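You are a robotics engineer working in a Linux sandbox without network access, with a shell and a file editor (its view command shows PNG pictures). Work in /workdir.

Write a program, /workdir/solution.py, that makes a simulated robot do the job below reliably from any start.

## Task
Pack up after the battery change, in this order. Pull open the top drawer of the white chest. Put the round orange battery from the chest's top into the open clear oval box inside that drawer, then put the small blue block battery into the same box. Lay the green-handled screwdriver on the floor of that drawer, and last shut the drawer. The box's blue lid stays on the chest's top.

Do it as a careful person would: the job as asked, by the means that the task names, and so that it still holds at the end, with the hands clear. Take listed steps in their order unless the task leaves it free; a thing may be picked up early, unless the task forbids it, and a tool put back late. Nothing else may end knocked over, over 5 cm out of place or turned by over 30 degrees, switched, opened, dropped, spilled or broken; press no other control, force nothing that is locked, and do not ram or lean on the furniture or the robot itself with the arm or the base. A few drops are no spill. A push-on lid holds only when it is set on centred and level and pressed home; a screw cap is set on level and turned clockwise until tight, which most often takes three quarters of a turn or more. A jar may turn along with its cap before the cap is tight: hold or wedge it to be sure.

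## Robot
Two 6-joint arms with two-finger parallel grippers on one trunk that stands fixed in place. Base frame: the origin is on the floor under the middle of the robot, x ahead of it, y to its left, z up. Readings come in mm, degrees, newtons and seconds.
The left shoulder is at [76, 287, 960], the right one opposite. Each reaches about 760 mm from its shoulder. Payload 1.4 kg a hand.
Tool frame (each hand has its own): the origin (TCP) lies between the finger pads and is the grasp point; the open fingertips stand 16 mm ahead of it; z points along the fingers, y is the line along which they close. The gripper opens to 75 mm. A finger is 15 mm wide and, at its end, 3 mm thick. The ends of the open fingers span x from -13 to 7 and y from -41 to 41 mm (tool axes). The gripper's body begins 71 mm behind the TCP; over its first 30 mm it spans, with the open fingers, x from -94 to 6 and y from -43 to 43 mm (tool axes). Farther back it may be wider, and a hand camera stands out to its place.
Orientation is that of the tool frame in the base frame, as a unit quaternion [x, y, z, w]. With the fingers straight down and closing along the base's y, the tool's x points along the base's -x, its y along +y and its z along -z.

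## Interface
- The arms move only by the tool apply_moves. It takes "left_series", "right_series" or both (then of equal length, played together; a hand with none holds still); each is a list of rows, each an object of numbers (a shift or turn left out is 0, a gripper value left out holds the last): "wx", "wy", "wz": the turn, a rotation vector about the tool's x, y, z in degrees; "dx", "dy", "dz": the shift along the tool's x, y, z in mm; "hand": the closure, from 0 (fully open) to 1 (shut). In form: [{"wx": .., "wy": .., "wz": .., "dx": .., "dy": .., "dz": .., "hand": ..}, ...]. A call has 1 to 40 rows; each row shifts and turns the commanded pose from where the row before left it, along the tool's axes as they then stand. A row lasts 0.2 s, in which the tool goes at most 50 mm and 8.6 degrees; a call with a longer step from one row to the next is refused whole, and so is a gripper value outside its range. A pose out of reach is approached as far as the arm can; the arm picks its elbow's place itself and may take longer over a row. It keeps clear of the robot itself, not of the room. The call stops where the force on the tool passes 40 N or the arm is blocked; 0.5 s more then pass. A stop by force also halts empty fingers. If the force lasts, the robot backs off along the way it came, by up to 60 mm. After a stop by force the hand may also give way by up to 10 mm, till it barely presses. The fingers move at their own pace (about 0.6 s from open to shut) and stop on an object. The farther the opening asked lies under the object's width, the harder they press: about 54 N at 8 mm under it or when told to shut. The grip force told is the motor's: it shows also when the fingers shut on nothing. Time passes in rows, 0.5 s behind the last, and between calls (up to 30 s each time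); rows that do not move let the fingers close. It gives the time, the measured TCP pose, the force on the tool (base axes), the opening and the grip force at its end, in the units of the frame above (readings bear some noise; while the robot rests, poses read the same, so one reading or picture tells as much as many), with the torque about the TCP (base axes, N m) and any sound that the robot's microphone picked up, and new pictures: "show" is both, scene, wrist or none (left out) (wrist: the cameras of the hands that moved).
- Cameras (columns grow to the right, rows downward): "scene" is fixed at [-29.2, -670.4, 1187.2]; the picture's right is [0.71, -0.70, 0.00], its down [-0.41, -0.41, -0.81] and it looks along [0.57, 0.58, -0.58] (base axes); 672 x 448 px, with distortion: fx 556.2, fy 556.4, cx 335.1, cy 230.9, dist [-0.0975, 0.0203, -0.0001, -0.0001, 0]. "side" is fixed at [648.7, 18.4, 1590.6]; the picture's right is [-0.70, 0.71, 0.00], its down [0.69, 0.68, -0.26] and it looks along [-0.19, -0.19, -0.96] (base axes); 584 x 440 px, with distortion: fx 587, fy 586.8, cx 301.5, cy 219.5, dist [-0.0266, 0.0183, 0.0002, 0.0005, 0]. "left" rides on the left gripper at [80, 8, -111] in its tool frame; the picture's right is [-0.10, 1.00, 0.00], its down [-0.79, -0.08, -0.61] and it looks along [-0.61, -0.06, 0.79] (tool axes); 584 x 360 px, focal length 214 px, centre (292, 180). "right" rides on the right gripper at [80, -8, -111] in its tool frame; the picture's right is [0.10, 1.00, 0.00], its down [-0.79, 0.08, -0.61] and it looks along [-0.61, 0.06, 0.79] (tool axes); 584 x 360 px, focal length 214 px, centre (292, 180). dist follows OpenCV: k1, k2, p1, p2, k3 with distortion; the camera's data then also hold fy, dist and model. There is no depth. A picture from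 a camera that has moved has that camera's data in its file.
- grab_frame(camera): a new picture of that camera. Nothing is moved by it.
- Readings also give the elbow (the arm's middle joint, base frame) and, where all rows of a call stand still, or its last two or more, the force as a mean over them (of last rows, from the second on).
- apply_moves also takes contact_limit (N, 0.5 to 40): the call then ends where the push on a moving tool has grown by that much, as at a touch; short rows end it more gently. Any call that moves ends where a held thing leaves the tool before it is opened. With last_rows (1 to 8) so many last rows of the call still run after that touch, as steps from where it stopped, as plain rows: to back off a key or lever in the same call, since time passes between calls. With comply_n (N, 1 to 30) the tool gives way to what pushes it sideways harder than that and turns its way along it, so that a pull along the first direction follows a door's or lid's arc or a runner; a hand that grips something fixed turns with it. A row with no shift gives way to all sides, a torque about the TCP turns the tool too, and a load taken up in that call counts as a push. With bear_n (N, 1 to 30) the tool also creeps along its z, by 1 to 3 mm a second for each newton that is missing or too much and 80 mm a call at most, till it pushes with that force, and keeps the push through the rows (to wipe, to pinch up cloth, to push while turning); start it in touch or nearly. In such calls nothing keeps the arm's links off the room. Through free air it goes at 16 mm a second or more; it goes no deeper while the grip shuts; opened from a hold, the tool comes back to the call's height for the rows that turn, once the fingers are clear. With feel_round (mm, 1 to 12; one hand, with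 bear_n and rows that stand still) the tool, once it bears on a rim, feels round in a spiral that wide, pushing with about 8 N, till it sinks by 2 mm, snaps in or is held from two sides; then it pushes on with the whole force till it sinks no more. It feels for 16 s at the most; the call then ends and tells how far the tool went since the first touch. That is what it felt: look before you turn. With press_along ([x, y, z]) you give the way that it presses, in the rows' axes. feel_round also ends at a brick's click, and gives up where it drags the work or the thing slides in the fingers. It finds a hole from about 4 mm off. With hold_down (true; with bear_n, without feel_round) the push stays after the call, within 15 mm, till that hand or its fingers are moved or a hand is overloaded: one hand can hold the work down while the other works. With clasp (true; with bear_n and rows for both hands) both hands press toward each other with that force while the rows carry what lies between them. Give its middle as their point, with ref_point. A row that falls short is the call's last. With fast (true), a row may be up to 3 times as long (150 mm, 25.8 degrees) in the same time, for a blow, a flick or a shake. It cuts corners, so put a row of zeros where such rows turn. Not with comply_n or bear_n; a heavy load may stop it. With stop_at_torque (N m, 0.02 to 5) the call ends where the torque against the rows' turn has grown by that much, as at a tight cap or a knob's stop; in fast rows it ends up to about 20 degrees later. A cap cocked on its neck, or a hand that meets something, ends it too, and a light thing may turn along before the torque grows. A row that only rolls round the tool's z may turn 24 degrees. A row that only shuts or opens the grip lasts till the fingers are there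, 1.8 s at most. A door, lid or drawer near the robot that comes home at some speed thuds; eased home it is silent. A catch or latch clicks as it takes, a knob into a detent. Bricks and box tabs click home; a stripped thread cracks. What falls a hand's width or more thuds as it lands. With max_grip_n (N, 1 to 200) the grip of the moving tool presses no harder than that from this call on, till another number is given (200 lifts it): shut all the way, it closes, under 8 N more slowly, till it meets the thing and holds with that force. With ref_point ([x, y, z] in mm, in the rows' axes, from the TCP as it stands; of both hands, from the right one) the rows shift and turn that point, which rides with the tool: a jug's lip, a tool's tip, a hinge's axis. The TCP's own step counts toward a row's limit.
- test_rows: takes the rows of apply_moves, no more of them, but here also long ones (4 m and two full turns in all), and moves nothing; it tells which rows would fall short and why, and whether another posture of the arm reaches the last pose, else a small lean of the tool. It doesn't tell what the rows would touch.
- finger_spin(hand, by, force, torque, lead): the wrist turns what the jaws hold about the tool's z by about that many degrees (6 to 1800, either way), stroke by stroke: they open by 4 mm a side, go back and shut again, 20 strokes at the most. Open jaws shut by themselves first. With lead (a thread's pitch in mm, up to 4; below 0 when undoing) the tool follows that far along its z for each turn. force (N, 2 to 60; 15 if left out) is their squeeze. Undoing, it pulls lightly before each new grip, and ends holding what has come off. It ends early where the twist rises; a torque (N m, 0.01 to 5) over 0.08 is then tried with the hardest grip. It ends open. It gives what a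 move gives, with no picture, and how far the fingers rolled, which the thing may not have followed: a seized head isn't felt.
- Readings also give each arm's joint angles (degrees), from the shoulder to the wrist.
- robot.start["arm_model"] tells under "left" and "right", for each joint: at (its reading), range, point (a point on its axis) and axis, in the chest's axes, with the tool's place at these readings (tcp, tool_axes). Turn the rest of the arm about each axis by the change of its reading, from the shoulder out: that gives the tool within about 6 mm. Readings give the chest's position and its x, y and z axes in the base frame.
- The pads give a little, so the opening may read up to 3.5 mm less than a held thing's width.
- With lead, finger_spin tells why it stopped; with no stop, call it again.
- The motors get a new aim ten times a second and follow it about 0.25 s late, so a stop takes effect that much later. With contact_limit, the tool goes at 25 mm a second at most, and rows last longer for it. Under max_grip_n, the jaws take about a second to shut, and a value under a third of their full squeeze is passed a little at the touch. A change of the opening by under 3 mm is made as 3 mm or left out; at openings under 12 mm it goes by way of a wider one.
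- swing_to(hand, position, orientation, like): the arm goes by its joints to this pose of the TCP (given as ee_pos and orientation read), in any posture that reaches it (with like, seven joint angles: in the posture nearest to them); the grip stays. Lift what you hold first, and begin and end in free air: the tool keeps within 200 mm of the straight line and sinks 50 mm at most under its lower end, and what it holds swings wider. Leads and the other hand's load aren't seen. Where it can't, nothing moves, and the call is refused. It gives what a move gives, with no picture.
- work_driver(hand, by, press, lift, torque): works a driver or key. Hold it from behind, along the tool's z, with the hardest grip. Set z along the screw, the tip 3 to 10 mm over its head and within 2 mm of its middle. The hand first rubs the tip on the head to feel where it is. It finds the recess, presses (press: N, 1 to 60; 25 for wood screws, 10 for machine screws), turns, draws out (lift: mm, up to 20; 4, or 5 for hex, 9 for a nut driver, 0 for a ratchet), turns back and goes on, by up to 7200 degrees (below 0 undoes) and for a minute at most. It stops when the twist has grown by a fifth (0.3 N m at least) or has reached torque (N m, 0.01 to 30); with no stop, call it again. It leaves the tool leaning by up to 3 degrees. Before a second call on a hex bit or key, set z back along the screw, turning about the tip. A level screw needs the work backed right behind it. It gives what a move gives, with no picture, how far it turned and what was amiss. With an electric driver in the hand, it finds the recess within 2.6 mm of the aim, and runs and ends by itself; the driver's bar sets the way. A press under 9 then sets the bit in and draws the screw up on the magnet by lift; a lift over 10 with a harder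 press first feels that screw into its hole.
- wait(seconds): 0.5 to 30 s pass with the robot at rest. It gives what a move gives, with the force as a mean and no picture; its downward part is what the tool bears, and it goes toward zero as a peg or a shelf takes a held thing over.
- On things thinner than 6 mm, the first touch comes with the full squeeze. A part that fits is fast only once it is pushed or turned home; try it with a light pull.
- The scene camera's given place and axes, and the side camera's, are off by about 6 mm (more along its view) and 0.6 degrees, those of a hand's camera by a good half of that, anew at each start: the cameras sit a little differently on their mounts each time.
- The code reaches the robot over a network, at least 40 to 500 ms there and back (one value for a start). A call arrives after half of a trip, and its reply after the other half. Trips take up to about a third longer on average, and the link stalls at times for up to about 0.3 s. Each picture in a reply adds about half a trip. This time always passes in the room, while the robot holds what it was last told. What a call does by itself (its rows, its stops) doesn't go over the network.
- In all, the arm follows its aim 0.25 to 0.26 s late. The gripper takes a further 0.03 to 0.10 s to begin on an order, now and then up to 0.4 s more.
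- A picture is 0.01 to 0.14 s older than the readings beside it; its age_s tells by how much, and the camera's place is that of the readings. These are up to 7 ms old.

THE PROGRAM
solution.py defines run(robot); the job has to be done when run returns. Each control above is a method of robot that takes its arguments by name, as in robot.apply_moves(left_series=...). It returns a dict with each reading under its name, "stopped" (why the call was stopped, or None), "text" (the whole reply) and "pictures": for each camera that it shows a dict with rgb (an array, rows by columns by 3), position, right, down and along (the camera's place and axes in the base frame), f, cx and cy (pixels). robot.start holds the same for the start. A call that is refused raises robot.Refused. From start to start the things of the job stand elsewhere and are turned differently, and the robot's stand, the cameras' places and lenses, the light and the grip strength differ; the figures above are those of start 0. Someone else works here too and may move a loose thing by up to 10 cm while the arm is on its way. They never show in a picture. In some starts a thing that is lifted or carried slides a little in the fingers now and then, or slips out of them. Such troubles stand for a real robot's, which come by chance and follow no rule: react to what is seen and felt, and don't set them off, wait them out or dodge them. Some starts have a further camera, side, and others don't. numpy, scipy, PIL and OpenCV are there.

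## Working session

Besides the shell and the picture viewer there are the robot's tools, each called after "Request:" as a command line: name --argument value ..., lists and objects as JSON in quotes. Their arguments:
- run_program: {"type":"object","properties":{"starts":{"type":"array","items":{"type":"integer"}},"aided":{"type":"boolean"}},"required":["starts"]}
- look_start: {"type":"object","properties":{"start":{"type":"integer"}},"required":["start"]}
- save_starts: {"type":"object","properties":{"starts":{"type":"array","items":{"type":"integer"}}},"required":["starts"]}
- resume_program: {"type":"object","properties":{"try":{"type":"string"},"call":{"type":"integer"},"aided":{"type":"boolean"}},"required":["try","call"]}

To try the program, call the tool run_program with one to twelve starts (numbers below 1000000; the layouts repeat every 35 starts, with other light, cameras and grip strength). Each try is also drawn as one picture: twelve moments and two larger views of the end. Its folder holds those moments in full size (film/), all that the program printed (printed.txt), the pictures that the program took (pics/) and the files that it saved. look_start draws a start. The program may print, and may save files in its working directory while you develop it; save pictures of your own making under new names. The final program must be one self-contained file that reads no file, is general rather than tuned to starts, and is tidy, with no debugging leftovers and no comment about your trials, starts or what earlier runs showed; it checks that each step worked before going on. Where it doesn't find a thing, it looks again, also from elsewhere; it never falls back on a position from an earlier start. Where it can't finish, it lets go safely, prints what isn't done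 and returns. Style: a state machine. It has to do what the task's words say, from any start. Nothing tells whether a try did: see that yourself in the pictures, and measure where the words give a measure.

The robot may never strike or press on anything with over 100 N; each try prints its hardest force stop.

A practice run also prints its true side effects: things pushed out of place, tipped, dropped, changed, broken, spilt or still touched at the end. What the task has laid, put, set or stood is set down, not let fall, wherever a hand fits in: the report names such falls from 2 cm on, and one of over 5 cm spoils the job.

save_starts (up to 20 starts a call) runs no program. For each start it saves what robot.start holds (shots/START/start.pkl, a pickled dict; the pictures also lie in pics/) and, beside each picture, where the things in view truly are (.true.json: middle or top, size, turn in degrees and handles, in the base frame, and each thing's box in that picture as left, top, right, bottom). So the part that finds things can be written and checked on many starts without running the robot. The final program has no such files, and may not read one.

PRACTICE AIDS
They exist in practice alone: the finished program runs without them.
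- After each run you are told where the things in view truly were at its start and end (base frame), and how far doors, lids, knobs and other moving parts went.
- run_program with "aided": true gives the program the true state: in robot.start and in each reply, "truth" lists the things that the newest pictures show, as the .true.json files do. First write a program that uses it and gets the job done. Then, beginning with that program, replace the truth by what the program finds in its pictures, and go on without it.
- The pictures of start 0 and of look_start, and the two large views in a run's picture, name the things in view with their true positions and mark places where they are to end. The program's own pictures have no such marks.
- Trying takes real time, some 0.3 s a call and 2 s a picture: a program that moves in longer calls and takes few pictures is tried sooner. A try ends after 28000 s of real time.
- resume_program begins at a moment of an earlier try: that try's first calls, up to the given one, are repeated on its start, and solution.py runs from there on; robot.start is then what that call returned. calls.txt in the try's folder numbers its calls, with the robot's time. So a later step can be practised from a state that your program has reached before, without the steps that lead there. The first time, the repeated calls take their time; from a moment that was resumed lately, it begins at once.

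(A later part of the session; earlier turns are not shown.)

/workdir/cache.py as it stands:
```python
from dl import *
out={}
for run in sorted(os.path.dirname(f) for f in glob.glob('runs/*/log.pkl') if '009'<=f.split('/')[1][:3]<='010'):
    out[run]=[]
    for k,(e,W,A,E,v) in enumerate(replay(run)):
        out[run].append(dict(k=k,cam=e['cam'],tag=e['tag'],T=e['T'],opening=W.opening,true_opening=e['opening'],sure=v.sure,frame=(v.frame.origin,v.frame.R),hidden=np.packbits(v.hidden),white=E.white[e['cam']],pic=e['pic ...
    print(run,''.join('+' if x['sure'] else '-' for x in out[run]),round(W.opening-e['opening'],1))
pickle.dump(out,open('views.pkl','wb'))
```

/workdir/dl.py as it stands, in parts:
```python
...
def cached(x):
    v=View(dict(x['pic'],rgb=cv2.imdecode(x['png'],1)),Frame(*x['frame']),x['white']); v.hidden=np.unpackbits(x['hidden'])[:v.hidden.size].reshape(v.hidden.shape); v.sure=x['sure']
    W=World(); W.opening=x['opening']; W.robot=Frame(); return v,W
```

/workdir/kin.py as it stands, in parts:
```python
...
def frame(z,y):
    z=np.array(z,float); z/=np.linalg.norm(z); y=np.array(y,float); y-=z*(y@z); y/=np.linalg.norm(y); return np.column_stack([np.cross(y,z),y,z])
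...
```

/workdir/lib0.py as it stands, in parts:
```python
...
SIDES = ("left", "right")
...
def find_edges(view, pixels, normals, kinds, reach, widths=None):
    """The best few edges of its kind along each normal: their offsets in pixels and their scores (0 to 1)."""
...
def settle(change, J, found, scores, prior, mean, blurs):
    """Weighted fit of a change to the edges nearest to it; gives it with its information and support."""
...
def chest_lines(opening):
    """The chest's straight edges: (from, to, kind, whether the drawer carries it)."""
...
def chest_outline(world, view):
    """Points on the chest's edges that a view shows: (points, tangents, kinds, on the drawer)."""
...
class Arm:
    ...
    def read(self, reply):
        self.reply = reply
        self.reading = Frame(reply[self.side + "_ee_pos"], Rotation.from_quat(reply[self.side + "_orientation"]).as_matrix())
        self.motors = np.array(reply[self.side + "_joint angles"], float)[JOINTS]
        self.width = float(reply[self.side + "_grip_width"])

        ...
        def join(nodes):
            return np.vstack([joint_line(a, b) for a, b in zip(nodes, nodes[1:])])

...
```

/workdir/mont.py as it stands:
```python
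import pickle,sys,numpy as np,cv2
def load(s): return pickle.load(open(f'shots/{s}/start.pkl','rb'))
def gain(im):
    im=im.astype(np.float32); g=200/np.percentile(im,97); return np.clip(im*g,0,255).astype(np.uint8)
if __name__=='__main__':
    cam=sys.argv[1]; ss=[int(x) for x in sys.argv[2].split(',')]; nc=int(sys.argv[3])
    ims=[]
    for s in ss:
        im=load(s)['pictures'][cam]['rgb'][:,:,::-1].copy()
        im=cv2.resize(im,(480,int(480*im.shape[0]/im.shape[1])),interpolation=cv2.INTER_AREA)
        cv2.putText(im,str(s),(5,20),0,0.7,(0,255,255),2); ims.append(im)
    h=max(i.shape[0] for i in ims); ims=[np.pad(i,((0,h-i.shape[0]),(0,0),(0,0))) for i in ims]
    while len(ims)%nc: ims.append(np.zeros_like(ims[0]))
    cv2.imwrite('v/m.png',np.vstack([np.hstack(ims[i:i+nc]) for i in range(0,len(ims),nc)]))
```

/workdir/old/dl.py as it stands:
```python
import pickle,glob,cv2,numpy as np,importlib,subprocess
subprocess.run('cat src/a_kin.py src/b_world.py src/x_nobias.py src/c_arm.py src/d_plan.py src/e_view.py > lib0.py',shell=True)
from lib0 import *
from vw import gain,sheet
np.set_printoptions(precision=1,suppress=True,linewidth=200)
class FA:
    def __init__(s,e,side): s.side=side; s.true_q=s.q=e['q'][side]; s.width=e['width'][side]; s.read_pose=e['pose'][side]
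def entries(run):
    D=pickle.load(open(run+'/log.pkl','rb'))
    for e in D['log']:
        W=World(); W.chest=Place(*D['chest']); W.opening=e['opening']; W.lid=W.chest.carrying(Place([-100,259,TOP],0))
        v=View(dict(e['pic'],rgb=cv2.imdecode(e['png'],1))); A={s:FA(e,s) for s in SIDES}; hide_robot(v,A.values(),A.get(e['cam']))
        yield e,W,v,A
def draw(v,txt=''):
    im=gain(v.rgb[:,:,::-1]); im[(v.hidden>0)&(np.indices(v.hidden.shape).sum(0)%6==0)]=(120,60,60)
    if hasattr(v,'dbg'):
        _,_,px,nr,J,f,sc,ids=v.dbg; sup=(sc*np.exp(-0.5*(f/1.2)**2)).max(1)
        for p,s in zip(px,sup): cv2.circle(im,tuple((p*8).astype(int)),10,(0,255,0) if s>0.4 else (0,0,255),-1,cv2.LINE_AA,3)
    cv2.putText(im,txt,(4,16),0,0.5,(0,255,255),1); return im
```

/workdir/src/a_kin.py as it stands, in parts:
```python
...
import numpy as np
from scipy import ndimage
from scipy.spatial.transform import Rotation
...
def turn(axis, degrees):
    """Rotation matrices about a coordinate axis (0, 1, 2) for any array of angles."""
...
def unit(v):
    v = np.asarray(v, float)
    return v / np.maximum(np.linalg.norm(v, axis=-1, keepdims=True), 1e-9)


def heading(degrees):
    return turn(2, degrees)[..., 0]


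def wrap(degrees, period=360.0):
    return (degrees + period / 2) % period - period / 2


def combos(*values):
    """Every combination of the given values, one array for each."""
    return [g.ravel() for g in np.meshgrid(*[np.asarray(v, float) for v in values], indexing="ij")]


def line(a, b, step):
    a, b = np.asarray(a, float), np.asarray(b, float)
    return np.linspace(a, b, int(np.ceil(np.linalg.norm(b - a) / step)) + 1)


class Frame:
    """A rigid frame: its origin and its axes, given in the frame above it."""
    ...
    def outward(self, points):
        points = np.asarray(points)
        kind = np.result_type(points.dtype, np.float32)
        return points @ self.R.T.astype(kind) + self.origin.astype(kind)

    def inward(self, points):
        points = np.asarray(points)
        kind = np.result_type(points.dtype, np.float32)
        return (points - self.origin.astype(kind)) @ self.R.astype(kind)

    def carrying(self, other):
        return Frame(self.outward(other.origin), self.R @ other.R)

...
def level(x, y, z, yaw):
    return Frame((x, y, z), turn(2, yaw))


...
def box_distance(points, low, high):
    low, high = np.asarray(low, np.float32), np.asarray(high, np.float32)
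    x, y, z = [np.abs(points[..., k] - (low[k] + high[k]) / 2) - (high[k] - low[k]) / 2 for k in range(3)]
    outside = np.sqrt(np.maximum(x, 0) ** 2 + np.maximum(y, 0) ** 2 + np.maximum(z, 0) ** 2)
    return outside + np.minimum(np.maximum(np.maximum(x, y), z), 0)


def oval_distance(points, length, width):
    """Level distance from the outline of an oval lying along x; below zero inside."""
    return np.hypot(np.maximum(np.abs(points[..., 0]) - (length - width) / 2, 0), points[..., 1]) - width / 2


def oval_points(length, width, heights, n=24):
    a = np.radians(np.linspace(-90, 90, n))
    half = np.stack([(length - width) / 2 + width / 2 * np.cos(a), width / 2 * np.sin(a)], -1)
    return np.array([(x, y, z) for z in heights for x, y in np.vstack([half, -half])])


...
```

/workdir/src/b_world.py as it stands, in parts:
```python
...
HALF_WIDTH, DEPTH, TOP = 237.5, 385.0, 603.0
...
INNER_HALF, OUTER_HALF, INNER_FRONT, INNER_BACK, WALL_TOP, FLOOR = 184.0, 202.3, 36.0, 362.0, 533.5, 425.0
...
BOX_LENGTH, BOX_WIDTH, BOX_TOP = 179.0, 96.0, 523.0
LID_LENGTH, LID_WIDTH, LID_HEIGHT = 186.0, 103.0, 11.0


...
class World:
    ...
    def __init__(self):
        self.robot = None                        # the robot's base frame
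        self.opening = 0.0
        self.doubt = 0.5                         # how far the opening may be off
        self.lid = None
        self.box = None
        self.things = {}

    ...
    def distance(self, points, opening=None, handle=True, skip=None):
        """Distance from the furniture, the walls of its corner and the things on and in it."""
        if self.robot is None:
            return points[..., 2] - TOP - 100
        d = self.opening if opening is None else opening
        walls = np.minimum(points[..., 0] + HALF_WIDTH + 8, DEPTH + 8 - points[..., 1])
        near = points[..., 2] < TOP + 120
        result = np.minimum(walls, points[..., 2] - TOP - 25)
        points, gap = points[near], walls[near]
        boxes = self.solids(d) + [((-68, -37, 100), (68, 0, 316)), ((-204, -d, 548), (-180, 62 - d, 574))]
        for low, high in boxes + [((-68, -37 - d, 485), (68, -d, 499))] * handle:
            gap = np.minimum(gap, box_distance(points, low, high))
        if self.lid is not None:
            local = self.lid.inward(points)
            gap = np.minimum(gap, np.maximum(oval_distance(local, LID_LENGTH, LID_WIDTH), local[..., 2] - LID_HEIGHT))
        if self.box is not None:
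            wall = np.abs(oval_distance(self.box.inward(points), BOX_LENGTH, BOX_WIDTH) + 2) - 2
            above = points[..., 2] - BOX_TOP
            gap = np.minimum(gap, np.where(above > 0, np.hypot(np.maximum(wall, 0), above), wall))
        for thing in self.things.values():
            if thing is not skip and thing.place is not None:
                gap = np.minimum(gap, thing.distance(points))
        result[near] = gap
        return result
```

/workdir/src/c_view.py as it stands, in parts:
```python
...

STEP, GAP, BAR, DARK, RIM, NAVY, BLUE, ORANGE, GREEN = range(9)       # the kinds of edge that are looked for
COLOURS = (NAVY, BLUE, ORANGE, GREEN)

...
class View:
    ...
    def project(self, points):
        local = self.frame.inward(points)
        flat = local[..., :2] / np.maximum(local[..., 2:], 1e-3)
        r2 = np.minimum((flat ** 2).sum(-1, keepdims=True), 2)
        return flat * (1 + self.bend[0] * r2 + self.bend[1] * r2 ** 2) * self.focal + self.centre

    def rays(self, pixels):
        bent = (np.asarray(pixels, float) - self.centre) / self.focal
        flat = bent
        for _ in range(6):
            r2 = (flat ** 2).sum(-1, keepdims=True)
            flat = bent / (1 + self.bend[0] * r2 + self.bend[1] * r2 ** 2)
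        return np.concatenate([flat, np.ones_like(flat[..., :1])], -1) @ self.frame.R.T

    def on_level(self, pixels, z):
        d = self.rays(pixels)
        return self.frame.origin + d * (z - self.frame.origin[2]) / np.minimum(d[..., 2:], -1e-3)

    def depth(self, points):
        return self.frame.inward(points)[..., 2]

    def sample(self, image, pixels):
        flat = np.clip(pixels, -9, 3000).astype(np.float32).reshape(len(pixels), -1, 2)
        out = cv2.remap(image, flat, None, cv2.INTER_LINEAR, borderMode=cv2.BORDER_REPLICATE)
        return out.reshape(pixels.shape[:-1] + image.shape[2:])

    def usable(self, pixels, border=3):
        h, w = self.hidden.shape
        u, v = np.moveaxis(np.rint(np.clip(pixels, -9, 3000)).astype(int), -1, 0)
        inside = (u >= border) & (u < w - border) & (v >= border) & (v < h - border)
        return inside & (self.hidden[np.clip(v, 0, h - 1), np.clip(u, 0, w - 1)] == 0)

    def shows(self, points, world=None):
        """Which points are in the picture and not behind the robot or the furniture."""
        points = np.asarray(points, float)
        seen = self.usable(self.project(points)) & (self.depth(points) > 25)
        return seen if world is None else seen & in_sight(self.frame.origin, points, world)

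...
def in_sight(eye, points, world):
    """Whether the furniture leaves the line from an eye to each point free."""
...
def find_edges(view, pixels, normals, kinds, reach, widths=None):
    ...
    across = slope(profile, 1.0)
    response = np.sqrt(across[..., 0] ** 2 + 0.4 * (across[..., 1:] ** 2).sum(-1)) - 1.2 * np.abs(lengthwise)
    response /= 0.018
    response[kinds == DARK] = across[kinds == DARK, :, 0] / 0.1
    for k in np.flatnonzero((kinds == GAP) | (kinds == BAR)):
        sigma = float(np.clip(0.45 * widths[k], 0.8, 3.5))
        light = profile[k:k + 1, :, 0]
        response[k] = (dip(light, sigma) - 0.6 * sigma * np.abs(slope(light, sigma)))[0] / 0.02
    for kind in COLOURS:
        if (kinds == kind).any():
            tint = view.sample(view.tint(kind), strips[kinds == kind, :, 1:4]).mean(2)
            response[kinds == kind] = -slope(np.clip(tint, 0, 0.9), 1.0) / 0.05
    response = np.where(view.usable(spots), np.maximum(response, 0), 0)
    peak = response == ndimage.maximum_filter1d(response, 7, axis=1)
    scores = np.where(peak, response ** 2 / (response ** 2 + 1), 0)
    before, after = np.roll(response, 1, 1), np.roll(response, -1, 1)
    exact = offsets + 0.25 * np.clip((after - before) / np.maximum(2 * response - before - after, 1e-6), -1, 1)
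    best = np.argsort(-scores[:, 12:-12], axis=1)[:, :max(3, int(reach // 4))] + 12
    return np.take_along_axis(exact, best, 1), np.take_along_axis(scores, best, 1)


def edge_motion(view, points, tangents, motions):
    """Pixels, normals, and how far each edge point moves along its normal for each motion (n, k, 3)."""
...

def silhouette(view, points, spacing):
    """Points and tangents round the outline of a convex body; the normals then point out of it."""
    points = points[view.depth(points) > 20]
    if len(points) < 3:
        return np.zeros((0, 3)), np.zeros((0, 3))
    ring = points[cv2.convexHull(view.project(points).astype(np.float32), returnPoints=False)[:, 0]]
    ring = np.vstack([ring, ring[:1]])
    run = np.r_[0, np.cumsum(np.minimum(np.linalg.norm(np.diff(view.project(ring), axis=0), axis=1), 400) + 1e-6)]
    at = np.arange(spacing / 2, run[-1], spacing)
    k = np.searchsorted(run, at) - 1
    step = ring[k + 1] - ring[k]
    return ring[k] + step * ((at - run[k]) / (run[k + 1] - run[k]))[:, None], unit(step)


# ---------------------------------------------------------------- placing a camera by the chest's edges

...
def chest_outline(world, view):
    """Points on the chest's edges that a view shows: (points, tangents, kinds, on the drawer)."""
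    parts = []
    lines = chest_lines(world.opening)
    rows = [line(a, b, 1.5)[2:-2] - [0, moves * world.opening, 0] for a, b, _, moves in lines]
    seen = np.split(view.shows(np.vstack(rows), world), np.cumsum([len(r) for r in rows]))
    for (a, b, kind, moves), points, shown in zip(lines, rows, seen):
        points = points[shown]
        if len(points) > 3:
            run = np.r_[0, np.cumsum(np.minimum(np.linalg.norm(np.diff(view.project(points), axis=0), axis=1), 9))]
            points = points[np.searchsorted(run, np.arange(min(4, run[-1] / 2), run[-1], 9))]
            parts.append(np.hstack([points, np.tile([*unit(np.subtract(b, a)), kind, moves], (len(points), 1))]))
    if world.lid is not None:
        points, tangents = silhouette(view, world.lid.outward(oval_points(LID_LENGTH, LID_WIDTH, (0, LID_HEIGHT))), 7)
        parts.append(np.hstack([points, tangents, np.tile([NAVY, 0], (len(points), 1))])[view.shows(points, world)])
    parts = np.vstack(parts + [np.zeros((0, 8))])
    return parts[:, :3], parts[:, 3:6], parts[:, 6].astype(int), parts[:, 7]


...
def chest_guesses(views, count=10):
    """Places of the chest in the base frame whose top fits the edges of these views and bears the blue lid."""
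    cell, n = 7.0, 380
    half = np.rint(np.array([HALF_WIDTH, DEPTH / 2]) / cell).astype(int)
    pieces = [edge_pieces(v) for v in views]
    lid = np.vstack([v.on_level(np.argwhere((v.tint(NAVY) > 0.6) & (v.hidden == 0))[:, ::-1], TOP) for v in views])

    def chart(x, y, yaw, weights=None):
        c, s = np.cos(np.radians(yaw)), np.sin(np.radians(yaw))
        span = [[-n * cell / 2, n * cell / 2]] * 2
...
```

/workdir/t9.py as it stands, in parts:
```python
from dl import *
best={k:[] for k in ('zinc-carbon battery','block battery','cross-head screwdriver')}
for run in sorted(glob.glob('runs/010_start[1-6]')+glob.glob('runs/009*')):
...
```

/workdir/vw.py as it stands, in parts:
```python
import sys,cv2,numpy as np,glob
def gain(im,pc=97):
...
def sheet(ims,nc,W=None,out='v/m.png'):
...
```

```bash
cd /workdir && cat > src/f_things.py <<'EOF'


# ---------------------------------------------------------------- finding the things

def ring(x, radius, n=14):
    a = np.linspace(0, 2 * np.pi, n, endpoint=False)
    return np.stack([np.full(n, float(x)), radius * np.cos(a), radius * np.sin(a)], -1)


def rod(*stations):
    """Convex parts of a round body along x, from (x, radius) stations."""
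    return [np.vstack([ring(*a), ring(*b)]) for a, b in zip(stations, stations[1:])]


def beads(low, high, radius, ys=(0,)):
    return [(x, y, 0, radius) for x in line([low], [high], max(radius, 6))[:, 0] for y in ys]


class Thing:
    """A loose thing. Its frame lies in the middle of its coloured part, with x along its length."""

    def __init__(self, name, colour, parts, spheres, rests=((0, 0),), bare_ends=()):
        self.name, self.colour, self.parts, self.bare_ends = name, colour, parts, bare_ends
        self.points = np.vstack(parts)
        self.size = np.ptp(self.points, axis=0)
        self.spheres = np.array(spheres, np.float32)
        self.rests = [turn(1, pitch) @ turn(0, roll) for roll, pitch in rests]
        self.place = None
        self.doubt = np.inf                      # how far the place may be off

    def distance(self, points):
        local = self.place.inward(points)
        gap = box_distance(local, (self.spheres[:, :3] - self.spheres[:, 3:]).min(0), (self.spheres[:, :3] + self.spheres[:, 3:]).max(0))
        near = gap < 12
        gap[near] = (np.linalg.norm(local[near][:, None] - self.spheres[:, :3], axis=-1) - self.spheres[:, 3]).min(-1)
        return gap

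    def paint(self, view, place, corner, shape):
        """How much of each pixel of a window would show the thing's colour."""
        def fill(points, value):
            pixels = np.clip((view.project(place.outward(points)) - corner + 0.5) * 3 - 0.5, -2000, 2000)
            cv2.fillConvexPoly(canvas, cv2.convexHull(np.rint(pixels * 16).astype(np.int32)), value, cv2.LINE_8, 4)

        canvas = np.zeros((3 * shape[0], 3 * shape[1]), np.uint8)
        for part in self.parts:
            fill(part, 255)
        eye = place.inward(view.frame.origin)[0]
        for end in self.bare_ends:
            if eye / end[0, 0] > 1:
                fill(end, 0)
        return cv2.resize(canvas, shape[::-1], interpolation=cv2.INTER_AREA) / np.float32(255)

    def fit(self, view, place_of, starts, steps, stiffness=0.0, world=None):
        """Fits the coloured outline: (values, agreement from 0 to 1, share of the outline that is in view)."""
        first = place_of(starts[0])
        reach = np.linalg.norm(self.size) / 2 + 12
        around = view.project(first.origin + reach * np.vstack([np.eye(3), -np.eye(3)]) @ view.frame.R.T)
        low, high = np.floor(around.min(0)).clip(-60).astype(int), np.ceil(around.max(0)).clip(max=760).astype(int)
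        if (high - low).min() < 4:
            return starts[0], 0.0, 0.0
        pixels = np.stack(np.meshgrid(np.arange(low[0], high[0]), np.arange(low[1], high[1])), -1).astype(float)
        free = view.usable(pixels, 0)
        if world is not None:
            free &= in_sight(view.frame.origin, view.on_level(pixels, first.origin[2]), world)
        tint = view.sample(view.tint(self.colour), pixels)
        full = np.percentile(tint[tint > 0.4], 70) if (tint > 0.4).any() else 1.0
        seen = np.clip((cv2.morphologyEx(tint, cv2.MORPH_CLOSE, np.ones((3, 3))) / full - 0.3) / 0.4, 0, 1) * free

        def misfit(values):
            drawn = self.paint(view, place_of(values), low, seen.shape) * free
            held = stiffness * (((values - starts[0]) / steps) ** 2).sum()
            return ((drawn - seen) ** 2).sum() / ((drawn ** 2).sum() + (seen ** 2).sum() + 1) + held

        values = min(starts, key=misfit)
        for scale in (1, 0.4):
            simplex = np.vstack([values, values + scale * np.diag(steps)])
            result = minimize(misfit, values, method="Nelder-Mead", options=dict(initial_simplex=simplex, xatol=0.25, fatol=1e-3, maxfev=70))
            values = result.x
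        drawn = self.paint(view, place_of(values), low, seen.shape)
        return values, 1 - result.fun, (drawn * free).sum() / (drawn.sum() + 1e-6)

    def sight(self, view, world):
        """Looks for the thing on the chest's top and in the drawer: (place, doubt) or None."""
        mask = cv2.morphologyEx(((view.tint(self.colour) > 0.45) & (view.hidden == 0)).astype(np.uint8), cv2.MORPH_CLOSE, np.ones((3, 3)))
        count, labels, stats, middles = cv2.connectedComponentsWithStats(mask)
        best = None
        for k in sorted(range(1, count), key=lambda n: -stats[n, 4])[:6]:
            ground = ground_under(view, middles[k], self.size[2] / 2, world)
            if ground is None or stats[k, 4] < 12:
                continue
            for n, rest in enumerate(self.rests):
                z = ground - (self.points @ rest.T)[:, 2].min()
                middle = view.on_level(middles[k], z)
                grain = view.depth(middle) / view.focal[0]
                if not 0.12 < stats[k, 4] * grain ** 2 / (self.size[0] * self.size[1]) < 5:
                    continue

                def place_of(values):
                    return Frame((values[0], values[1], z), turn(2, values[2]) @ rest)

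                starts = [np.array([*middle[:2], yaw]) for yaw in range(0, 180, 12)]
                values, agreement, shown = self.fit(view, place_of, starts, np.array([4.0, 4, 8]), world=world)
                merit = agreement - 0.04 * (n > 0)
                if agreement > 0.72 and shown > 0.4 and (best is None or merit > best[0]):
                    slant = max(-unit(middle - view.frame.origin)[2], 0.15)
                    best = merit, place_of(values), (0.5 + grain) / slant * (1 + 8 * (1 - shown) + 10 * max(0.9 - agreement, 0))
                if agreement > 0.95:
                    break
        return best and best[1:]

    def update(self, view, world):
        """Takes what a view shows of the thing. True if it was seen."""
        sighting = self.sight(view, world) if view.sure else None
        if sighting is None:
            return False
        place, doubt = sighting
        if self.place is None or doubt < 1.5 * self.doubt or np.linalg.norm(place.origin - self.place.origin) > 2 * doubt + 3:
            self.place, self.doubt = self.aligned(place, view, world), doubt
        return True

    def aligned(self, place, view, world):
        return place


class Screwdriver(Thing):
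    """Its x points from the handle to the tip."""

    def __init__(self):
        super().__init__("screwdriver", GREEN, rod((-39, 6), (-35, 9), (39, 8.5)), beads(-31, 33, 9) + beads(44, 128, 3))
        self.vote = 0.0

    def aligned(self, place, view, world):
        """Turns the frame round if the thin shaft shows at the handle's other end."""
        def shaft(sign):
            points = place.outward(line([sign * 47, 0, 0], [sign * 120, 0, 0], 4))
            points = points[view.shows(points, world)]
            if len(points) < 5:
                return 0.06
            pixels, normals, _ = edge_motion(view, points, place.R[:, 0], np.zeros((len(points), 1, 3)))
            gap = 1.5 + 3 * view.focal[0] / view.depth(points).mean()
            offsets = np.arange(-1.2, 1.3, 0.2)[:, None, None] * gap + np.array([-gap, 0, gap])[:, None]
            a, b, c = np.moveaxis(view.sample(view.log, pixels[:, None, None] + offsets * normals[:, None, None])[..., 0], -1, 0)
            ridge = np.maximum(np.minimum(a, c) - b, b - np.maximum(a, c)).clip(0, 0.3)
            return ndimage.maximum_filter1d(ridge, 3, axis=1).mean(0).max()

        vote = shaft(1) - shaft(-1)
        if self.place is not None and abs(self.place.R[:, 0] @ place.R[:, 0]) > 0.9:
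            vote += 0.7 * self.vote * np.sign(self.place.R[:, 0] @ place.R[:, 0])
        self.vote = abs(vote)
        return place if vote > 0 else place.carrying(level(0, 0, 0, 180))


def known_things():
    block = np.stack(combos((-22.3, 22.3), (-13, 13), (-8.7, 8.7)), -1)
    lid = np.vstack([oval_points(189, 102.6, (-5.5, 0), 10), oval_points(182.5, 96, (5.5,), 10)])
    return {"cell": Thing("orange battery", ORANGE, rod((-20.5, 7.1), (20.5, 7.1)), beads(-20, 20, 7.1),
                          bare_ends=(ring(-20.5, 7.1), ring(20.5, 7.1))),
            "block": Thing("blue battery", BLUE, [block], beads(-17, 17, 8.8, (-5.5, 5.5)), ((0, 0), (90, 0), (0, 90))),
            "driver": Screwdriver(),
            "lid": Thing("blue lid", NAVY, [lid], [(*p, 7) for w in (90, 62, 34, 6) for p in oval_points(86 + w, w, (0,), w // 7 + 2)]
                         + beads(-43, 43, 7, (-44, -30, -15, 0, 15, 30, 44)))}


def ground_under(view, pixel, height, world):
    """The level of what a thing seen at this pixel lies on: the chest's top, the drawer's floor, or None."""
    if view.rays(pixel)[2] > -0.1:
        return None
    x, y, _ = view.on_level(pixel, TOP + height)
    if view.frame.origin[2] > TOP + 25 and abs(x) < HALF_WIDTH + 15 and -15 < y < DEPTH + 15:
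        return TOP
    spot = view.on_level(pixel, FLOOR + height)
    inside = abs(spot[0]) < INNER_HALF + 3 and INNER_FRONT - 3 < spot[1] + world.opening < INNER_BACK + 3
    return FLOOR if inside and in_sight(view.frame.origin, spot, world) else None


BOX_RINGS = ((BOX_TOP, 183.5, 95.6, 1.0), (FLOOR + 1, 176.5, 86.6, 0.5))     # level, length, width, weight


def find_box(views, world):
    """Finds the clear box in the drawer by the faint edges of its rim and foot: (place, clearness) or None."""
    step, bins = 2.0, 24
    xs = np.arange(-INNER_HALF, INNER_HALF + 1, step)
    ys = np.arange(INNER_FRONT, INNER_BACK + 1, step) - world.opening
    maps = np.zeros((2, bins, len(xs), len(ys)), np.float32)
    for view in views:
        soft = cv2.GaussianBlur(view.log, (0, 0), 0.7)
        slopes = [cv2.Sobel(soft, cv2.CV_32F, *axis)[..., ::2] / 8 for axis in ((1, 0), (0, 1))]
        for k, (z, _, _, weight) in enumerate(BOX_RINGS):
            points = np.stack(np.meshgrid(xs, ys, [z], indexing="ij"), -1)[:, :, 0]
            pixels, shown = view.project(points), view.shows(points, world)
            if shown.sum() < 200:
                continue
            gx, gy = [view.sample(s, pixels) for s in slopes]
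            noise = np.median(np.hypot(gx, gy)[shown], 0) * 1.5 + [0.002, 0.0015]
            ex, ey = [view.project(points + e) - pixels for e in np.eye(3)[:2]]
            for n, (c, s, _) in enumerate(heading(np.arange(bins) * 180 / bins)):
                t = unit(c * ex + s * ey).astype(np.float32)
                across, along = np.abs(gx * t[..., 1:] - gy * t[..., :1]), np.abs(gx * t[..., :1] + gy * t[..., 1:])
                edge = ((np.maximum(across - 1.5 * along, 0) / noise) ** 2).sum(-1)
                edge = edge / (1 + edge) * shown
                usual = cv2.GaussianBlur(edge, (0, 0), 6) / (cv2.GaussianBlur(shown.astype(np.float32), (0, 0), 6) + 1e-3)
                maps[k, n] += weight * (edge - usual) * shown

    def outline(yaw):
        rings = [turn(2, yaw) @ np.vstack([oval_points(length, width, (0,), 19)] + [line([-35, y, 0], [35, y, 0], 12) for y in (-width / 2, width / 2)]).T
                 for _, length, width, _ in BOX_RINGS]
        directions = yaw + np.r_[np.tile(np.linspace(0, 180, 19), 2), np.zeros(14)]
        return np.array(rings)[:, :2] / step, np.rint(directions * bins / 180).astype(int) % bins

    def merit(values):
        rings, directions = outline(values[2])
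        middle = (values[:2] - [xs[0], ys[0]]) / step
        return sum(ndimage.map_coordinates(m, np.vstack([directions, r + middle[:, None]]), order=1).sum() for m, r in zip(maps, rings))

    guesses = []
    for yaw in np.arange(0, 180, 3.0):
        rings, directions = outline(yaw)
        rings = np.rint(rings).astype(int)
        a, b = np.abs(rings).max((0, 2))
        votes = sum(m[n, a + i:len(xs) - a + i, b + j:len(ys) - b + j] for m, r in zip(maps, rings) for n, i, j in zip(directions, *r))
        for _ in range(2):
            i, j = np.unravel_index(np.argmax(votes), votes.shape)
            guesses.append((votes[i, j], np.array([xs[a + i], ys[b + j], yaw])))
            votes[max(i - 10, 0):i + 11, max(j - 10, 0):j + 11] = -1e3
    start = max(guesses, key=lambda g: g[0])[1]
    result = minimize(lambda v: -merit(v), start, method="Nelder-Mead",
                      options=dict(initial_simplex=np.vstack([start, start + 1.5 * np.eye(3)]), xatol=0.1, fatol=0.01))
    rival = max(score for score, g in guesses if np.linalg.norm(g[:2] - start[:2]) > 25 or abs(wrap(g[2] - start[2], 180)) > 25)
    return level(*result.x[:2], FLOOR, result.x[2]), -result.fun, rival
EOF
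sed -i 's/^from scipy import ndimage/from scipy import ndimage\nfrom scipy.optimize import minimize/' src/a_kin.py
python3 - <<'EOF'
s=open('/workdir/src/b_world.py').read()
s=s.replace('''        if self.lid is not None:
            local = self.lid.inward(points)
            gap = np.minimum(gap, np.maximum(oval_distance(local, LID_LENGTH, LID_WIDTH), local[..., 2] - LID_HEIGHT))
''','').replace('        self.lid = None\n','').replace('LID_LENGTH, LID_WIDTH, LID_HEIGHT = 186.0, 103.0, 11.0\n','')
open('/workdir/src/b_world.py','w').write(s)
s=open('/workdir/src/c_view.py').read()
a=s.index('    if world.lid is not None:'); b=s.index('    parts = np.vstack(parts + ')
s=s[:a]+s[b:]
a=s.index('def silhouette('); b=s.index('# ---------------------------------------------------------------- placing a camera')
s=s[:a]+s[b:]
a=s.index('    for kind in COLOURS:'); b=s.index('    response = np.where(view.usable(spots)')
s=s[:a]+s[b:]
s=s.replace('''STEP, GAP, BAR, DARK, RIM, NAVY, BLUE, ORANGE, GREEN = range(9)       # the kinds of edge that are looked for
COLOURS = (NAVY, BLUE, ORANGE, GREEN)''','''STEP, GAP, BAR, DARK = range(4)                  # the kinds of edge that are looked for
NAVY, BLUE, ORANGE, GREEN = range(4)             # the things' colours''')
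open('/workdir/src/c_view.py','w').write(s)
EOF
sed -i '/W.lid is None/d' dl.py
cat > t11.py <<'EOF'
from dl import *
V=pickle.load(open('views.pkl','rb'))
for run in V:
    out=[]; vs=[]
    for x in V[run]:
        if not(x['sure'] and x['tag'] in('drawer','open') and 'oval box' in x['T'] and x['opening']>200): continue
        v,W=cached(x); t=x['T']['oval box']; vs.append(v); t0=time.time()
        B,m,r=find_box([v],W); out.append(f"{x['cam'][:2]} {np.linalg.norm((B.origin-t['c'])[:2]):.0f}/{wrap(B.yaw-t['a'],180):.0f} {m:.0f}:{r:.0f}")
    if vs:
        dt=time.time()-t0; B,m,r=find_box(vs,W); print(run[5:],' | '.join(out),'ALL',(B.origin-t['c'])[:2],round(wrap(B.yaw-t['a'],180),1),round(m),round(r),round(dt,1))
EOF
export OMP_NUM_THREADS=1 OPENBLAS_NUM_THREADS=1; python3 cache.py | tail -15; python3 t11.py
```

```text
runs/009_start17 ++++++++++++++++++++++++ -0.3
runs/009_start21 -+++++++++++++++++++++++ -1.3
runs/009_start32 -+++++++++++++++++++++++++++ -0.4
runs/010_start0 ++++++-+++++++++-+++++++ 0.8
runs/010_start1 ++++-+++++++++++++++++++ -1.9
runs/010_start10 -+++++++++++++++++++++++ -1.3
runs/010_start11 ++++++++++++++++++++++++ -1.7
runs/010_start2 ++++++-+++++++++++++++++ -0.8
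runs/010_start3 ++++++++++++++++++++++++ -1.0
runs/010_start4 -++++++++++++++++++++ -0.9
runs/010_start5 ++++++++++++++++++++++++ -1.0
runs/010_start6 ++++++++++++++++++++++++ -1.0
runs/010_start7 +++++-++++++++++++++++++ 1.2
runs/010_start8 ++++++++++++++++++++++++ -0.3
runs/010_start9 -+++++++++++++++++++++++ 0.8
009_start17 le 2/-0 26:13 | le 6/1 18:14 | le 2/-0 37:19 | le 4/-0 20:14 | ri 54/73 17:15 | ri 3/-2 27:15 | ri 2/-1 24:14 | sc 60/-79 11:9 | si 4/-0 21:19 ALL [ 1.9 -2.3] 0.3 153 89 0.3
009_start21 le 1/-2 25:17 | le 4/0 25:15 | le 202/-31 11:11 | le 3/0 36:16 | ri 2/-2 29:17 | ri 2/0 31:15 | ri 1/-2 19:14 | sc 1/-2 28:15 | si 4/1 21:14 ALL [ 1.2 -0.8] -1.4 201 95 0.3
009_start32 le 2/-2 20:15 | le 4/-0 19:18 | le 6/3 17:14 | le 4/-0 20:14 | ri 4/-2 27:16 | ri 5/1 22:15 | ri 2/-5 15:11 | sc 6/2 13:10 | si 3/0 28:15 ALL [-0.4 -3.1] -0.8 162 103 0.3
010_start1 le 278/8 12:10 | le 3/2 13:10 | le 181/-83 9:9 | le 2/0 13:12 | ri 161/-82 15:14 | ri 1/2 15:15 | ri 172/-82 15:13 | sc 3/0 16:13 | si 4/-0 17:12 ALL [ 2.3 -0.6] -0.3 85 47 0.3
010_start10 le 4/-0 16:13 | le 45/-65 15:11 | le 2/-0 23:14 | le 2/-2 26:17 | ri 0/-1 25:13 | ri 2/-1 23:15 | ri 1/-0 20:12 | sc 4/0 19:13 | si 4/-1 31:14 ALL [ 0.8 -1.5] -1.0 167 82 0.3
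010_start11 le 2/3 19:16 | le 198/-38 9:10 | le 14/-38 12:10 | le 5/-0 25:17 | ri 216/-38 9:9 | ri 186/33 7:8 | ri 125/-38 10:9 | sc 164/-40 11:9 | si 28/-30 15:13 ALL [ 3.5 -1.2] 0.5 68 42 0.3
010_start2 le 3/0 33:14 | le 3/-1 30:14 | le 2/1 23:12 | le 136/86 11:9 | ri 3/-1 25:14 | ri 3/0 27:14 | ri 3/-1 26:13 | sc 4/0 31:13 | si 4/-0 25:15 ALL [ 1.1 -2.6] 0.1 205 81 0.2
010_start3 le 4/1 17:12 | le 8/-1 12:10 | le 2/-0 30:16 | le 201/36 10:10 | ri 11/3 18:11 | ri 5/1 22:11 | ri 3/-2 25:13 | sc 6/9 8:7 | si 4/-1 27:16 ALL [ 2.  -2.2] 0.6 144 72 0.3
010_start4 ri 5/0 15:11 | ri 213/52 9:9 | ri 6/4 11:9 | ri 4/1 25:11 | le 2/-1 13:10 | le 2/2 16:13 | le 1/0 32:15 | sc 148/-82 5:5 | si 100/56 9:8 ALL [ 1.5 -3.3] 1.0 100 50 0.3
010_start5 le 4/1 22:13 | le 2/0 28:15 | le 4/2 16:15 | le 4/-0 20:15 | ri 1/1 17:10 | ri 2/1 12:12 | ri 57/-83 11:12 | sc 3/-2 16:11 | si 3/-1 29:14 ALL [ 1.9 -1.7] -0.1 142 69 0.3
010_start6 le 1/-2 13:10 | le 2/2 10:10 | le 2/-1 15:11 | le 181/74 12:11 | ri 271/-16 10:11 | ri 8/2 14:10 | ri 2/0 16:15 | sc 5/-7 15:12 | si 2/3 14:12 ALL [ 0.5 -1.3] 0.6 105 53 0.3
010_start8 le 2/-0 18:12 | le 6/-4 16:13 | le 162/36 14:15 | le 155/37 12:10 | ri 160/-54 11:12 | ri 2/-1 29:15 | ri 8/-3 11:9 | sc 2/1 18:14 | si 65/36 11:12 ALL [ 0.6 -2.2] -1.0 111 55 0.3
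```

```bash
cd /workdir && cat > t12.py <<'EOF'
from dl import *
V=pickle.load(open('views.pkl','rb'))
N=dict(cell='zinc-carbon battery',block='block battery',driver='cross-head screwdriver',lid='blue box lid')
rows={k:[] for k in N}; t0=time.time(); n=0; bad=[]
for run in list(V)[int(sys.argv[1])::2]:
    for x in V[run]:
        if not x['sure']: continue
        v,W=cached(x); n+=1
        for k,th in known_things().items():
            if N[k] not in x['T']: continue
            t=x['T'][N[k]]; d=heading(t['a']+90*(k=='block')); c=t['c']+d*dict(cell=-4.5,block=1.9,driver=-45.5,lid=0)[k]
            vis=v.shows(c+np.linspace(-1,1,9)[:,None]*d*th.size[0]/2,W).mean() if v.frame.origin[2]>TOP+25 else 0
            if th.update(v,W):
                e=level(0,0,0,t['a']+90*(k=='block')).inward(th.place.origin-c); a=wrap(th.place.yaw-t['a']-90*(k=='block'),360 if k=='driver' else 180)
                rows[k].append((vis,1,*e,a,th.doubt,x['cam'] in SIDES))
                if np.linalg.norm(e)>2.5*th.doubt+2 or abs(a)>12: print(run[5:],x['k'],x['cam'],k,'vis',round(vis,1),e,round(a),'doubt',round(th.doubt,1),round(getattr(th,'vote',0),2))
            else:
                rows[k].append((vis,0,0,0,0,0,0,0))
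                if vis>0.85: print(run[5:],x['k'],x['cam'],k,'MISSED',round(v.depth(c)))
for k,r in rows.items():
    r=np.array(r); f=r[(r[:,1]>0)&(r[:,6]<3.5)]; print(k,len(r),len(f),'median',np.median(f[:,2:6],0),'mad',np.median(np.abs(f[:,2:6]-np.median(f[:,2:6],0)),0))
print((time.time()-t0)/n)
EOF
export OMP_NUM_THREADS=1 OPENBLAS_NUM_THREADS=1; python3 t12.py 0 > /tmp/a.txt & python3 t12.py 1 > /tmp/b.txt; wait; cat /tmp/a.txt /tmp/b.txt | cut -c1-150
```

```text
009_start17 17 left driver vis 0.3 [ 17.4 -11.2  -0.2] 130 doubt 44.1 0.0Traceback (most recent call last):
  File "/workdir/t12.py", line 19, in <module>
    if vis>0.85: print(run[5:],x['k'],x['cam'],k,'MISSED',round(v.depth(c)))
                                                          ~~~~~^^^^^^^^^^^^
TypeError: type numpy.ndarray doesn't define __round__ method
Traceback (most recent call last):
  File "/workdir/t12.py", line 19, in <module>
    if vis>0.85: print(run[5:],x['k'],x['cam'],k,'MISSED',round(v.depth(c)))
                                                          ~~~~~^^^^^^^^^^^^
TypeError: type numpy.ndarray doesn't define __round__ method
```

```bash
cd /workdir && sed -i 's/round(v.depth(c))/round(float(v.depth(c)))/' t12.py; export OMP_NUM_THREADS=1 OPENBLAS_NUM_THREADS=1; python3 t12.py 0 > /tmp/a.txt & python3 t12.py 1 > /tmp/b.txt; wait; cat /tmp/a.txt /tmp/b.txt | cut -c1-150 | tail -90
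```

```text
009_start17 17 left driver vis 0.3 [ 17.4 -11.2  -0.2] 130 doubt 44.1 0.0
009_start32 1 right block MISSED 439
009_start32 2 scene block MISSED 910
009_start32 8 right block MISSED 305
009_start32 13 scene block MISSED 912
009_start32 21 left block vis 1.0 [ 1.5  0.  -0.3] 15 doubt 9.2 0
009_start32 26 scene block MISSED 912
009_start32 27 side block MISSED 977
010_start1 0 left cell MISSED 742
010_start1 8 right block vis 1.0 [-4.9  3.5 13.3] -87 doubt 1.8 0
010_start1 13 scene driver vis 1.0 [-1.   1.7 -0.2] 180 doubt 2.5 0.0
010_start1 15 left cell MISSED 295
010_start1 17 left block vis 1.0 [-4.4  3.5 -0.3] 57 doubt 9.7 0
010_start11 0 left cell MISSED 777
010_start11 6 left block MISSED 246
010_start11 17 left cell MISSED 276
010_start11 21 right block MISSED 139
010_start3 18 left block vis 0.7 [ 3.8  1.9 -0.3] -24 doubt 14.9 0
010_start3 22 scene block vis 1.0 [-10.3   0.2  13.3] 12 doubt 4.4 0
010_start5 3 side block MISSED 996
010_start5 18 left block vis 0.9 [-0.3  8.3 -0.3] -62 doubt 13.8 0
010_start5 23 side block MISSED 996
010_start7 1 right block MISSED 492
010_start7 21 right block vis 0.8 [-11.4  -7.9  -0.3] 45 doubt 8.1 0
010_start9 3 side block MISSED 945
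010_start9 19 right block vis 1.0 [-4.5 -3.7 -0.3] -49 doubt 6.5 0
010_start9 20 right block MISSED 185
010_start9 21 right block MISSED 233
010_start9 23 side block MISSED 945
cell 192 57 median [-0.5 -0.1 -0.1  0. ] mad [1.9 1.7 0.  1.5]
block 192 45 median [-0.8  1.5 -0.3  0. ] mad [1.2 0.6 0.  1.8]
driver 192 52 median [-1.7  0.4 -0.2  0. ] mad [1.1 1.5 0.  0.3]
lid 169 23 median [ 1.1 -1.9  0.5 -0.1] mad [1.  0.5 0.  0.1]
0.0649855670829614
009_start21 7 right block MISSED 202
009_start21 9 right block MISSED 283
009_start21 13 scene block MISSED 936
009_start21 22 scene block MISSED 937
010_start0 0 left block vis 1.0 [ 2.7  2.6 -0.3] -19 doubt 7.7 0
010_start0 9 right block vis 0.3 [-13.2   3.7  13.3] -3 doubt 6.8 0
010_start10 9 right driver vis 1.0 [-5.3  0.6 -0.2] -1 doubt 1.3 0.28
010_start10 18 left cell vis 1.0 [-11.3  14.5  -0.1] -38 doubt 12.3 0
010_start10 19 right block vis 1.0 [-2.4  2.9 -0.3] 33 doubt 5.9 0
010_start10 21 right block vis 1.0 [-2.3  2.9 -0.3] 35 doubt 13.2 0
010_start2 7 right driver vis 1.0 [-6.7 -1.7 -0.2] 0 doubt 1.4 0.23
010_start2 18 left cell MISSED 387
010_start4 1 right block vis 1.0 [-4.8  5.5 13.3] -84 doubt 2.8 0
010_start8 2 scene driver vis 1.0 [ 2.7 -1.8 -0.2] 179 doubt 6.0 0.07
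010_start8 15 left driver vis 0.9 [ 1.4  0.7 -0.2] -180 doubt 9.9 0.14
010_start8 16 left lid vis 0.4 [  9.5 -28.1   0.5] 39 doubt 50.1 0
010_start8 20 right block vis 1.0 [-0.3  0.4 -0.3] 16 doubt 4.7 0
010_start8 20 right driver vis 1.0 [ 0.5  0.4 -0.2] 177 doubt 7.2 0.15
010_start8 22 scene driver vis 1.0 [ 2.3 -0.2 -0.2] 179 doubt 6.0 0.07
cell 159 35 median [-1.7 -2.4 -0.1  0. ] mad [0.9 1.2 0.  0.7]
block 159 40 median [-1.1  1.7 -0.3  0.1] mad [1.3 0.6 0.  1.2]
driver 159 59 median [-1.5 -0.4 -0.2 -0.1] mad [1.5 2.1 0.  0.3]
lid 143 18 median [ 1.8 -2.1  0.5 -0.1] mad [0.6 0.6 0.  0.3]
0.06516118769375782
```

```bash
cd /workdir && cat > t13.py <<'EOF'
from dl import *
V=pickle.load(open('views.pkl','rb'))
N=dict(cell='zinc-carbon battery',block='block battery',driver='cross-head screwdriver',lid='blue box lid')
im=np.zeros((800,1000,3),np.uint8); S={}
def put(k,val,col):
    S.setdefault(k,[]).append(val); cv2.circle(im,(int(500+val[1]*300),int(550-val[2]*300)),2,col,-1)
R={}
for run in V:
    for x in V[run]:
        if not x['sure']: continue
        v,W=cached(x)
        for k,col in zip(N,((0,128,255),(255,160,0),(0,255,0),(255,0,100))):
            if N[k] not in x['T']: continue
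            t=x['T'][N[k]]; d=heading(t['a']+90*(k=='block')); c=t['c']+d*dict(cell=-4.5,block=1.9,driver=-45.5,lid=0)[k]+[1.5,-2,0]
            P=c+np.linspace(-12,12,9)[:,None]*d
            if v.shows(P,W).all() and v.frame.origin[2]>TOP+60: put(k,np.median(v.sample(v.log,v.project(P)),0),col)
        for k,P,col in (('top',[(-30,350,TOP),(200,30,TOP),(-200,120,TOP)],(200,200,200)),('floor',[(150,60-W.opening,FLOOR),(-150,60-W.opening,FLOOR),(-184,150-W.opening,480),(184,150-W.opening,480)],(255,0,255))):
            P=np.array(P,float); P=P[v.shows(P,W)]
            if len(P) and (k=='top' or W.opening>200):
                for val in v.sample(v.log,v.project(P)): put(k,val,col)
        if x['cam'] in SIDES:
            P,Tn,K,M=chest_outline(W,v); mo=np.tile(np.eye(3),(len(P),1,1)); px,nr,J=edge_motion(v,P,Tn,mo); f,sc=find_edges(v,px,nr,K,8,np.where(K==BAR,9,2)*v.focal[0]/v.depth(P))
            for a,b,kind,mv in chest_lines(W.opening):
                a=np.array(a,float); b=np.array(b,float); Q=P+M[:,None]*[0,W.opening,0]; u=unit(b-a); on=(np.linalg.norm(np.cross(Q-a,u),axis=1)<0.1)&(K==kind)&(M==mv)
                key=(kind,mv,*[round(a[i]) if abs(u[i])<0.5 else '*' for i in range(3)])
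                if kind==BAR: key=(kind,mv,'*',round((a[1]+b[1])/2),round(a[2]))
                R.setdefault(key,[]).append((J[on],f[on],sc[on]))
for g in np.arange(-1.5,1.6,.5): cv2.line(im,(int(500+g*300),0),(int(500+g*300),800),(50,50,50)); cv2.line(im,(0,int(550-g*300)),(1000,int(550-g*300)),(50,50,50))
cv2.imwrite('v/m.png',im)
for k,v in S.items(): print(k,np.percentile(v,(2,20,50,80,98),axis=0).T[1:].round(2).tolist())
for key,r in R.items():
    J,f,sc=[np.vstack(a) for a in zip(*r)]
    if len(J)>30:
        c,I,sup=settle(np.zeros(3),J,f,sc,np.eye(3)*0.2,np.zeros(3),(3,3,2,2,2,1.5,1.5,1,1,1)); print(key,len(J),c,'sd',np.sqrt(np.diag(np.linalg.inv(I/10+np.eye(3)*.02))),round(sup.mean(),2))
EOF
export OMP_NUM_THREADS=1 OPENBLAS_NUM_THREADS=1; python3 t13.py
```

```text
cell [[0.29, 0.4, 0.48, 0.54, 0.63], [-0.68, -0.5, -0.41, -0.32, -0.17]]
block [[-0.34, -0.29, -0.26, -0.23, -0.15], [0.35, 0.41, 0.44, 0.46, 0.48]]
driver [[-1.67, -1.43, -1.17, -0.94, -0.73], [-0.47, -0.44, -0.41, -0.37, -0.32]]
lid [[-0.13, -0.09, -0.07, -0.05, -0.03], [0.9, 1.11, 1.27, 1.37, 1.45]]
top [[-0.04, -0.02, -0.01, 0.0, 0.02], [-0.04, -0.02, -0.01, -0.01, 0.01]]
floor [[-0.02, 0.0, 0.02, 0.03, 0.06], [0.04, 0.13, 0.16, 0.18, 0.19]]
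(0, 0, '*', 0, 603) 5773 [ 0.  -0.1 -0. ] sd [7.1 0.1 0.1] 0.78
(0, 0, '*', 385, 603) 2050 [ 0.  -0.2  0.2] sd [7.1 0.7 0.4] 0.95
(0, 0, -238, '*', 603) 2140 [0.4 0.  0.3] sd [1.  7.1 0.6] 0.95
(0, 0, 238, '*', 603) 1698 [-0.  -0.   0.1] sd [0.2 7.1 0.3] 0.7
(0, 0, 238, 385, '*') 146 [ 0.9 -2.2  0. ] sd [1.5 3.6 7.1] 0.92
(0, 0, '*', 0, 33) 1296 [-0.   0.1 -3.5] sd [7.1 0.7 3.2] 0.77
(0, 0, -238, 0, '*') 871 [ 0.1  0.3 -0. ] sd [1.4 0.6 7.1] 0.92
(0, 0, 238, 0, '*') 760 [-0.3  0.3  0. ] sd [0.6 0.5 7.1] 0.72
(1, 0, '*', 0, 585) 2772 [-0.   0.4  0. ] sd [7.1 0.2 0.1] 0.5
(1, 0, '*', 0, 401) 1791 [-0.   0.4  0. ] sd [7.1 0.5 0.9] 0.6
(1, 0, '*', 0, 217) 1612 [-0.   0.   2.4] sd [7.1 0.8 2.5] 0.32
(2, True, '*', -25, 492) 697 [ 1.4 -0.5  0.3] sd [1.2 0.5 0.6] 0.4
(2, True, '*', -30, 492) 635 [ 2.2 -2.5  0.9] sd [3.2 0.4 0.6] 0.47
(2, False, '*', -25, 308) 289 [ 1.8 -0.6 -0.5] sd [1.9 0.9 2.9] 0.73
(2, False, '*', -30, 308) 299 [ 1.  -2.1 -0.8] sd [4.3 0.9 3. ] 0.83
(2, False, '*', -25, 124) 185 [ 2.1  0.1 -0.9] sd [3.  1.1 5.4] 0.76
(2, False, '*', -30, 124) 190 [ 0.4 -1.9 -0.1] sd [5.7 1.2 5.4] 0.73
(0, 1, '*', 0, 584) 3007 [ 0.   0.2 -0. ] sd [7.1 0.1 0.1] 0.76
(0, 1, '*', 18, 584) 2957 [-0.  -0.1  0.1] sd [7.1 0.1 0.1] 0.84
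(0, 1, '*', 0, 402) 903 [-0.  -0.2  0.4] sd [7.1 0.4 0.9] 0.84
(0, 1, -238, 0, '*') 131 [ 0.7 -0.4 -0. ] sd [1.4 0.7 7.1] 0.81
(0, 1, 238, 0, '*') 84 [-0.9 -0.1  0. ] sd [2.8 0.8 7.1] 0.88
(0, 0, '*', 0, 586) 1836 [ 0.   0.3 -0.3] sd [7.1 0.3 0.3] 0.9
(0, 1, -202, '*', 534) 777 [ 0.4 -0.   0.3] sd [0.6 7.1 0.7] 0.9
(0, 1, -184, '*', 534) 811 [-0.4 -0.  -0. ] sd [0.5 7.1 0.6] 0.88
(0, 1, 184, '*', 534) 1196 [0.2 0.  0.1] sd [0.1 7.1 0.4] 0.92
(0, 1, 202, '*', 534) 991 [-0.3 -0.  -0.1] sd [0.2 7.1 0.4] 0.8
(0, 1, '*', 36, 534) 1938 [ 0.  -0.1 -0.1] sd [7.1 0.1 0.4] 0.74
```

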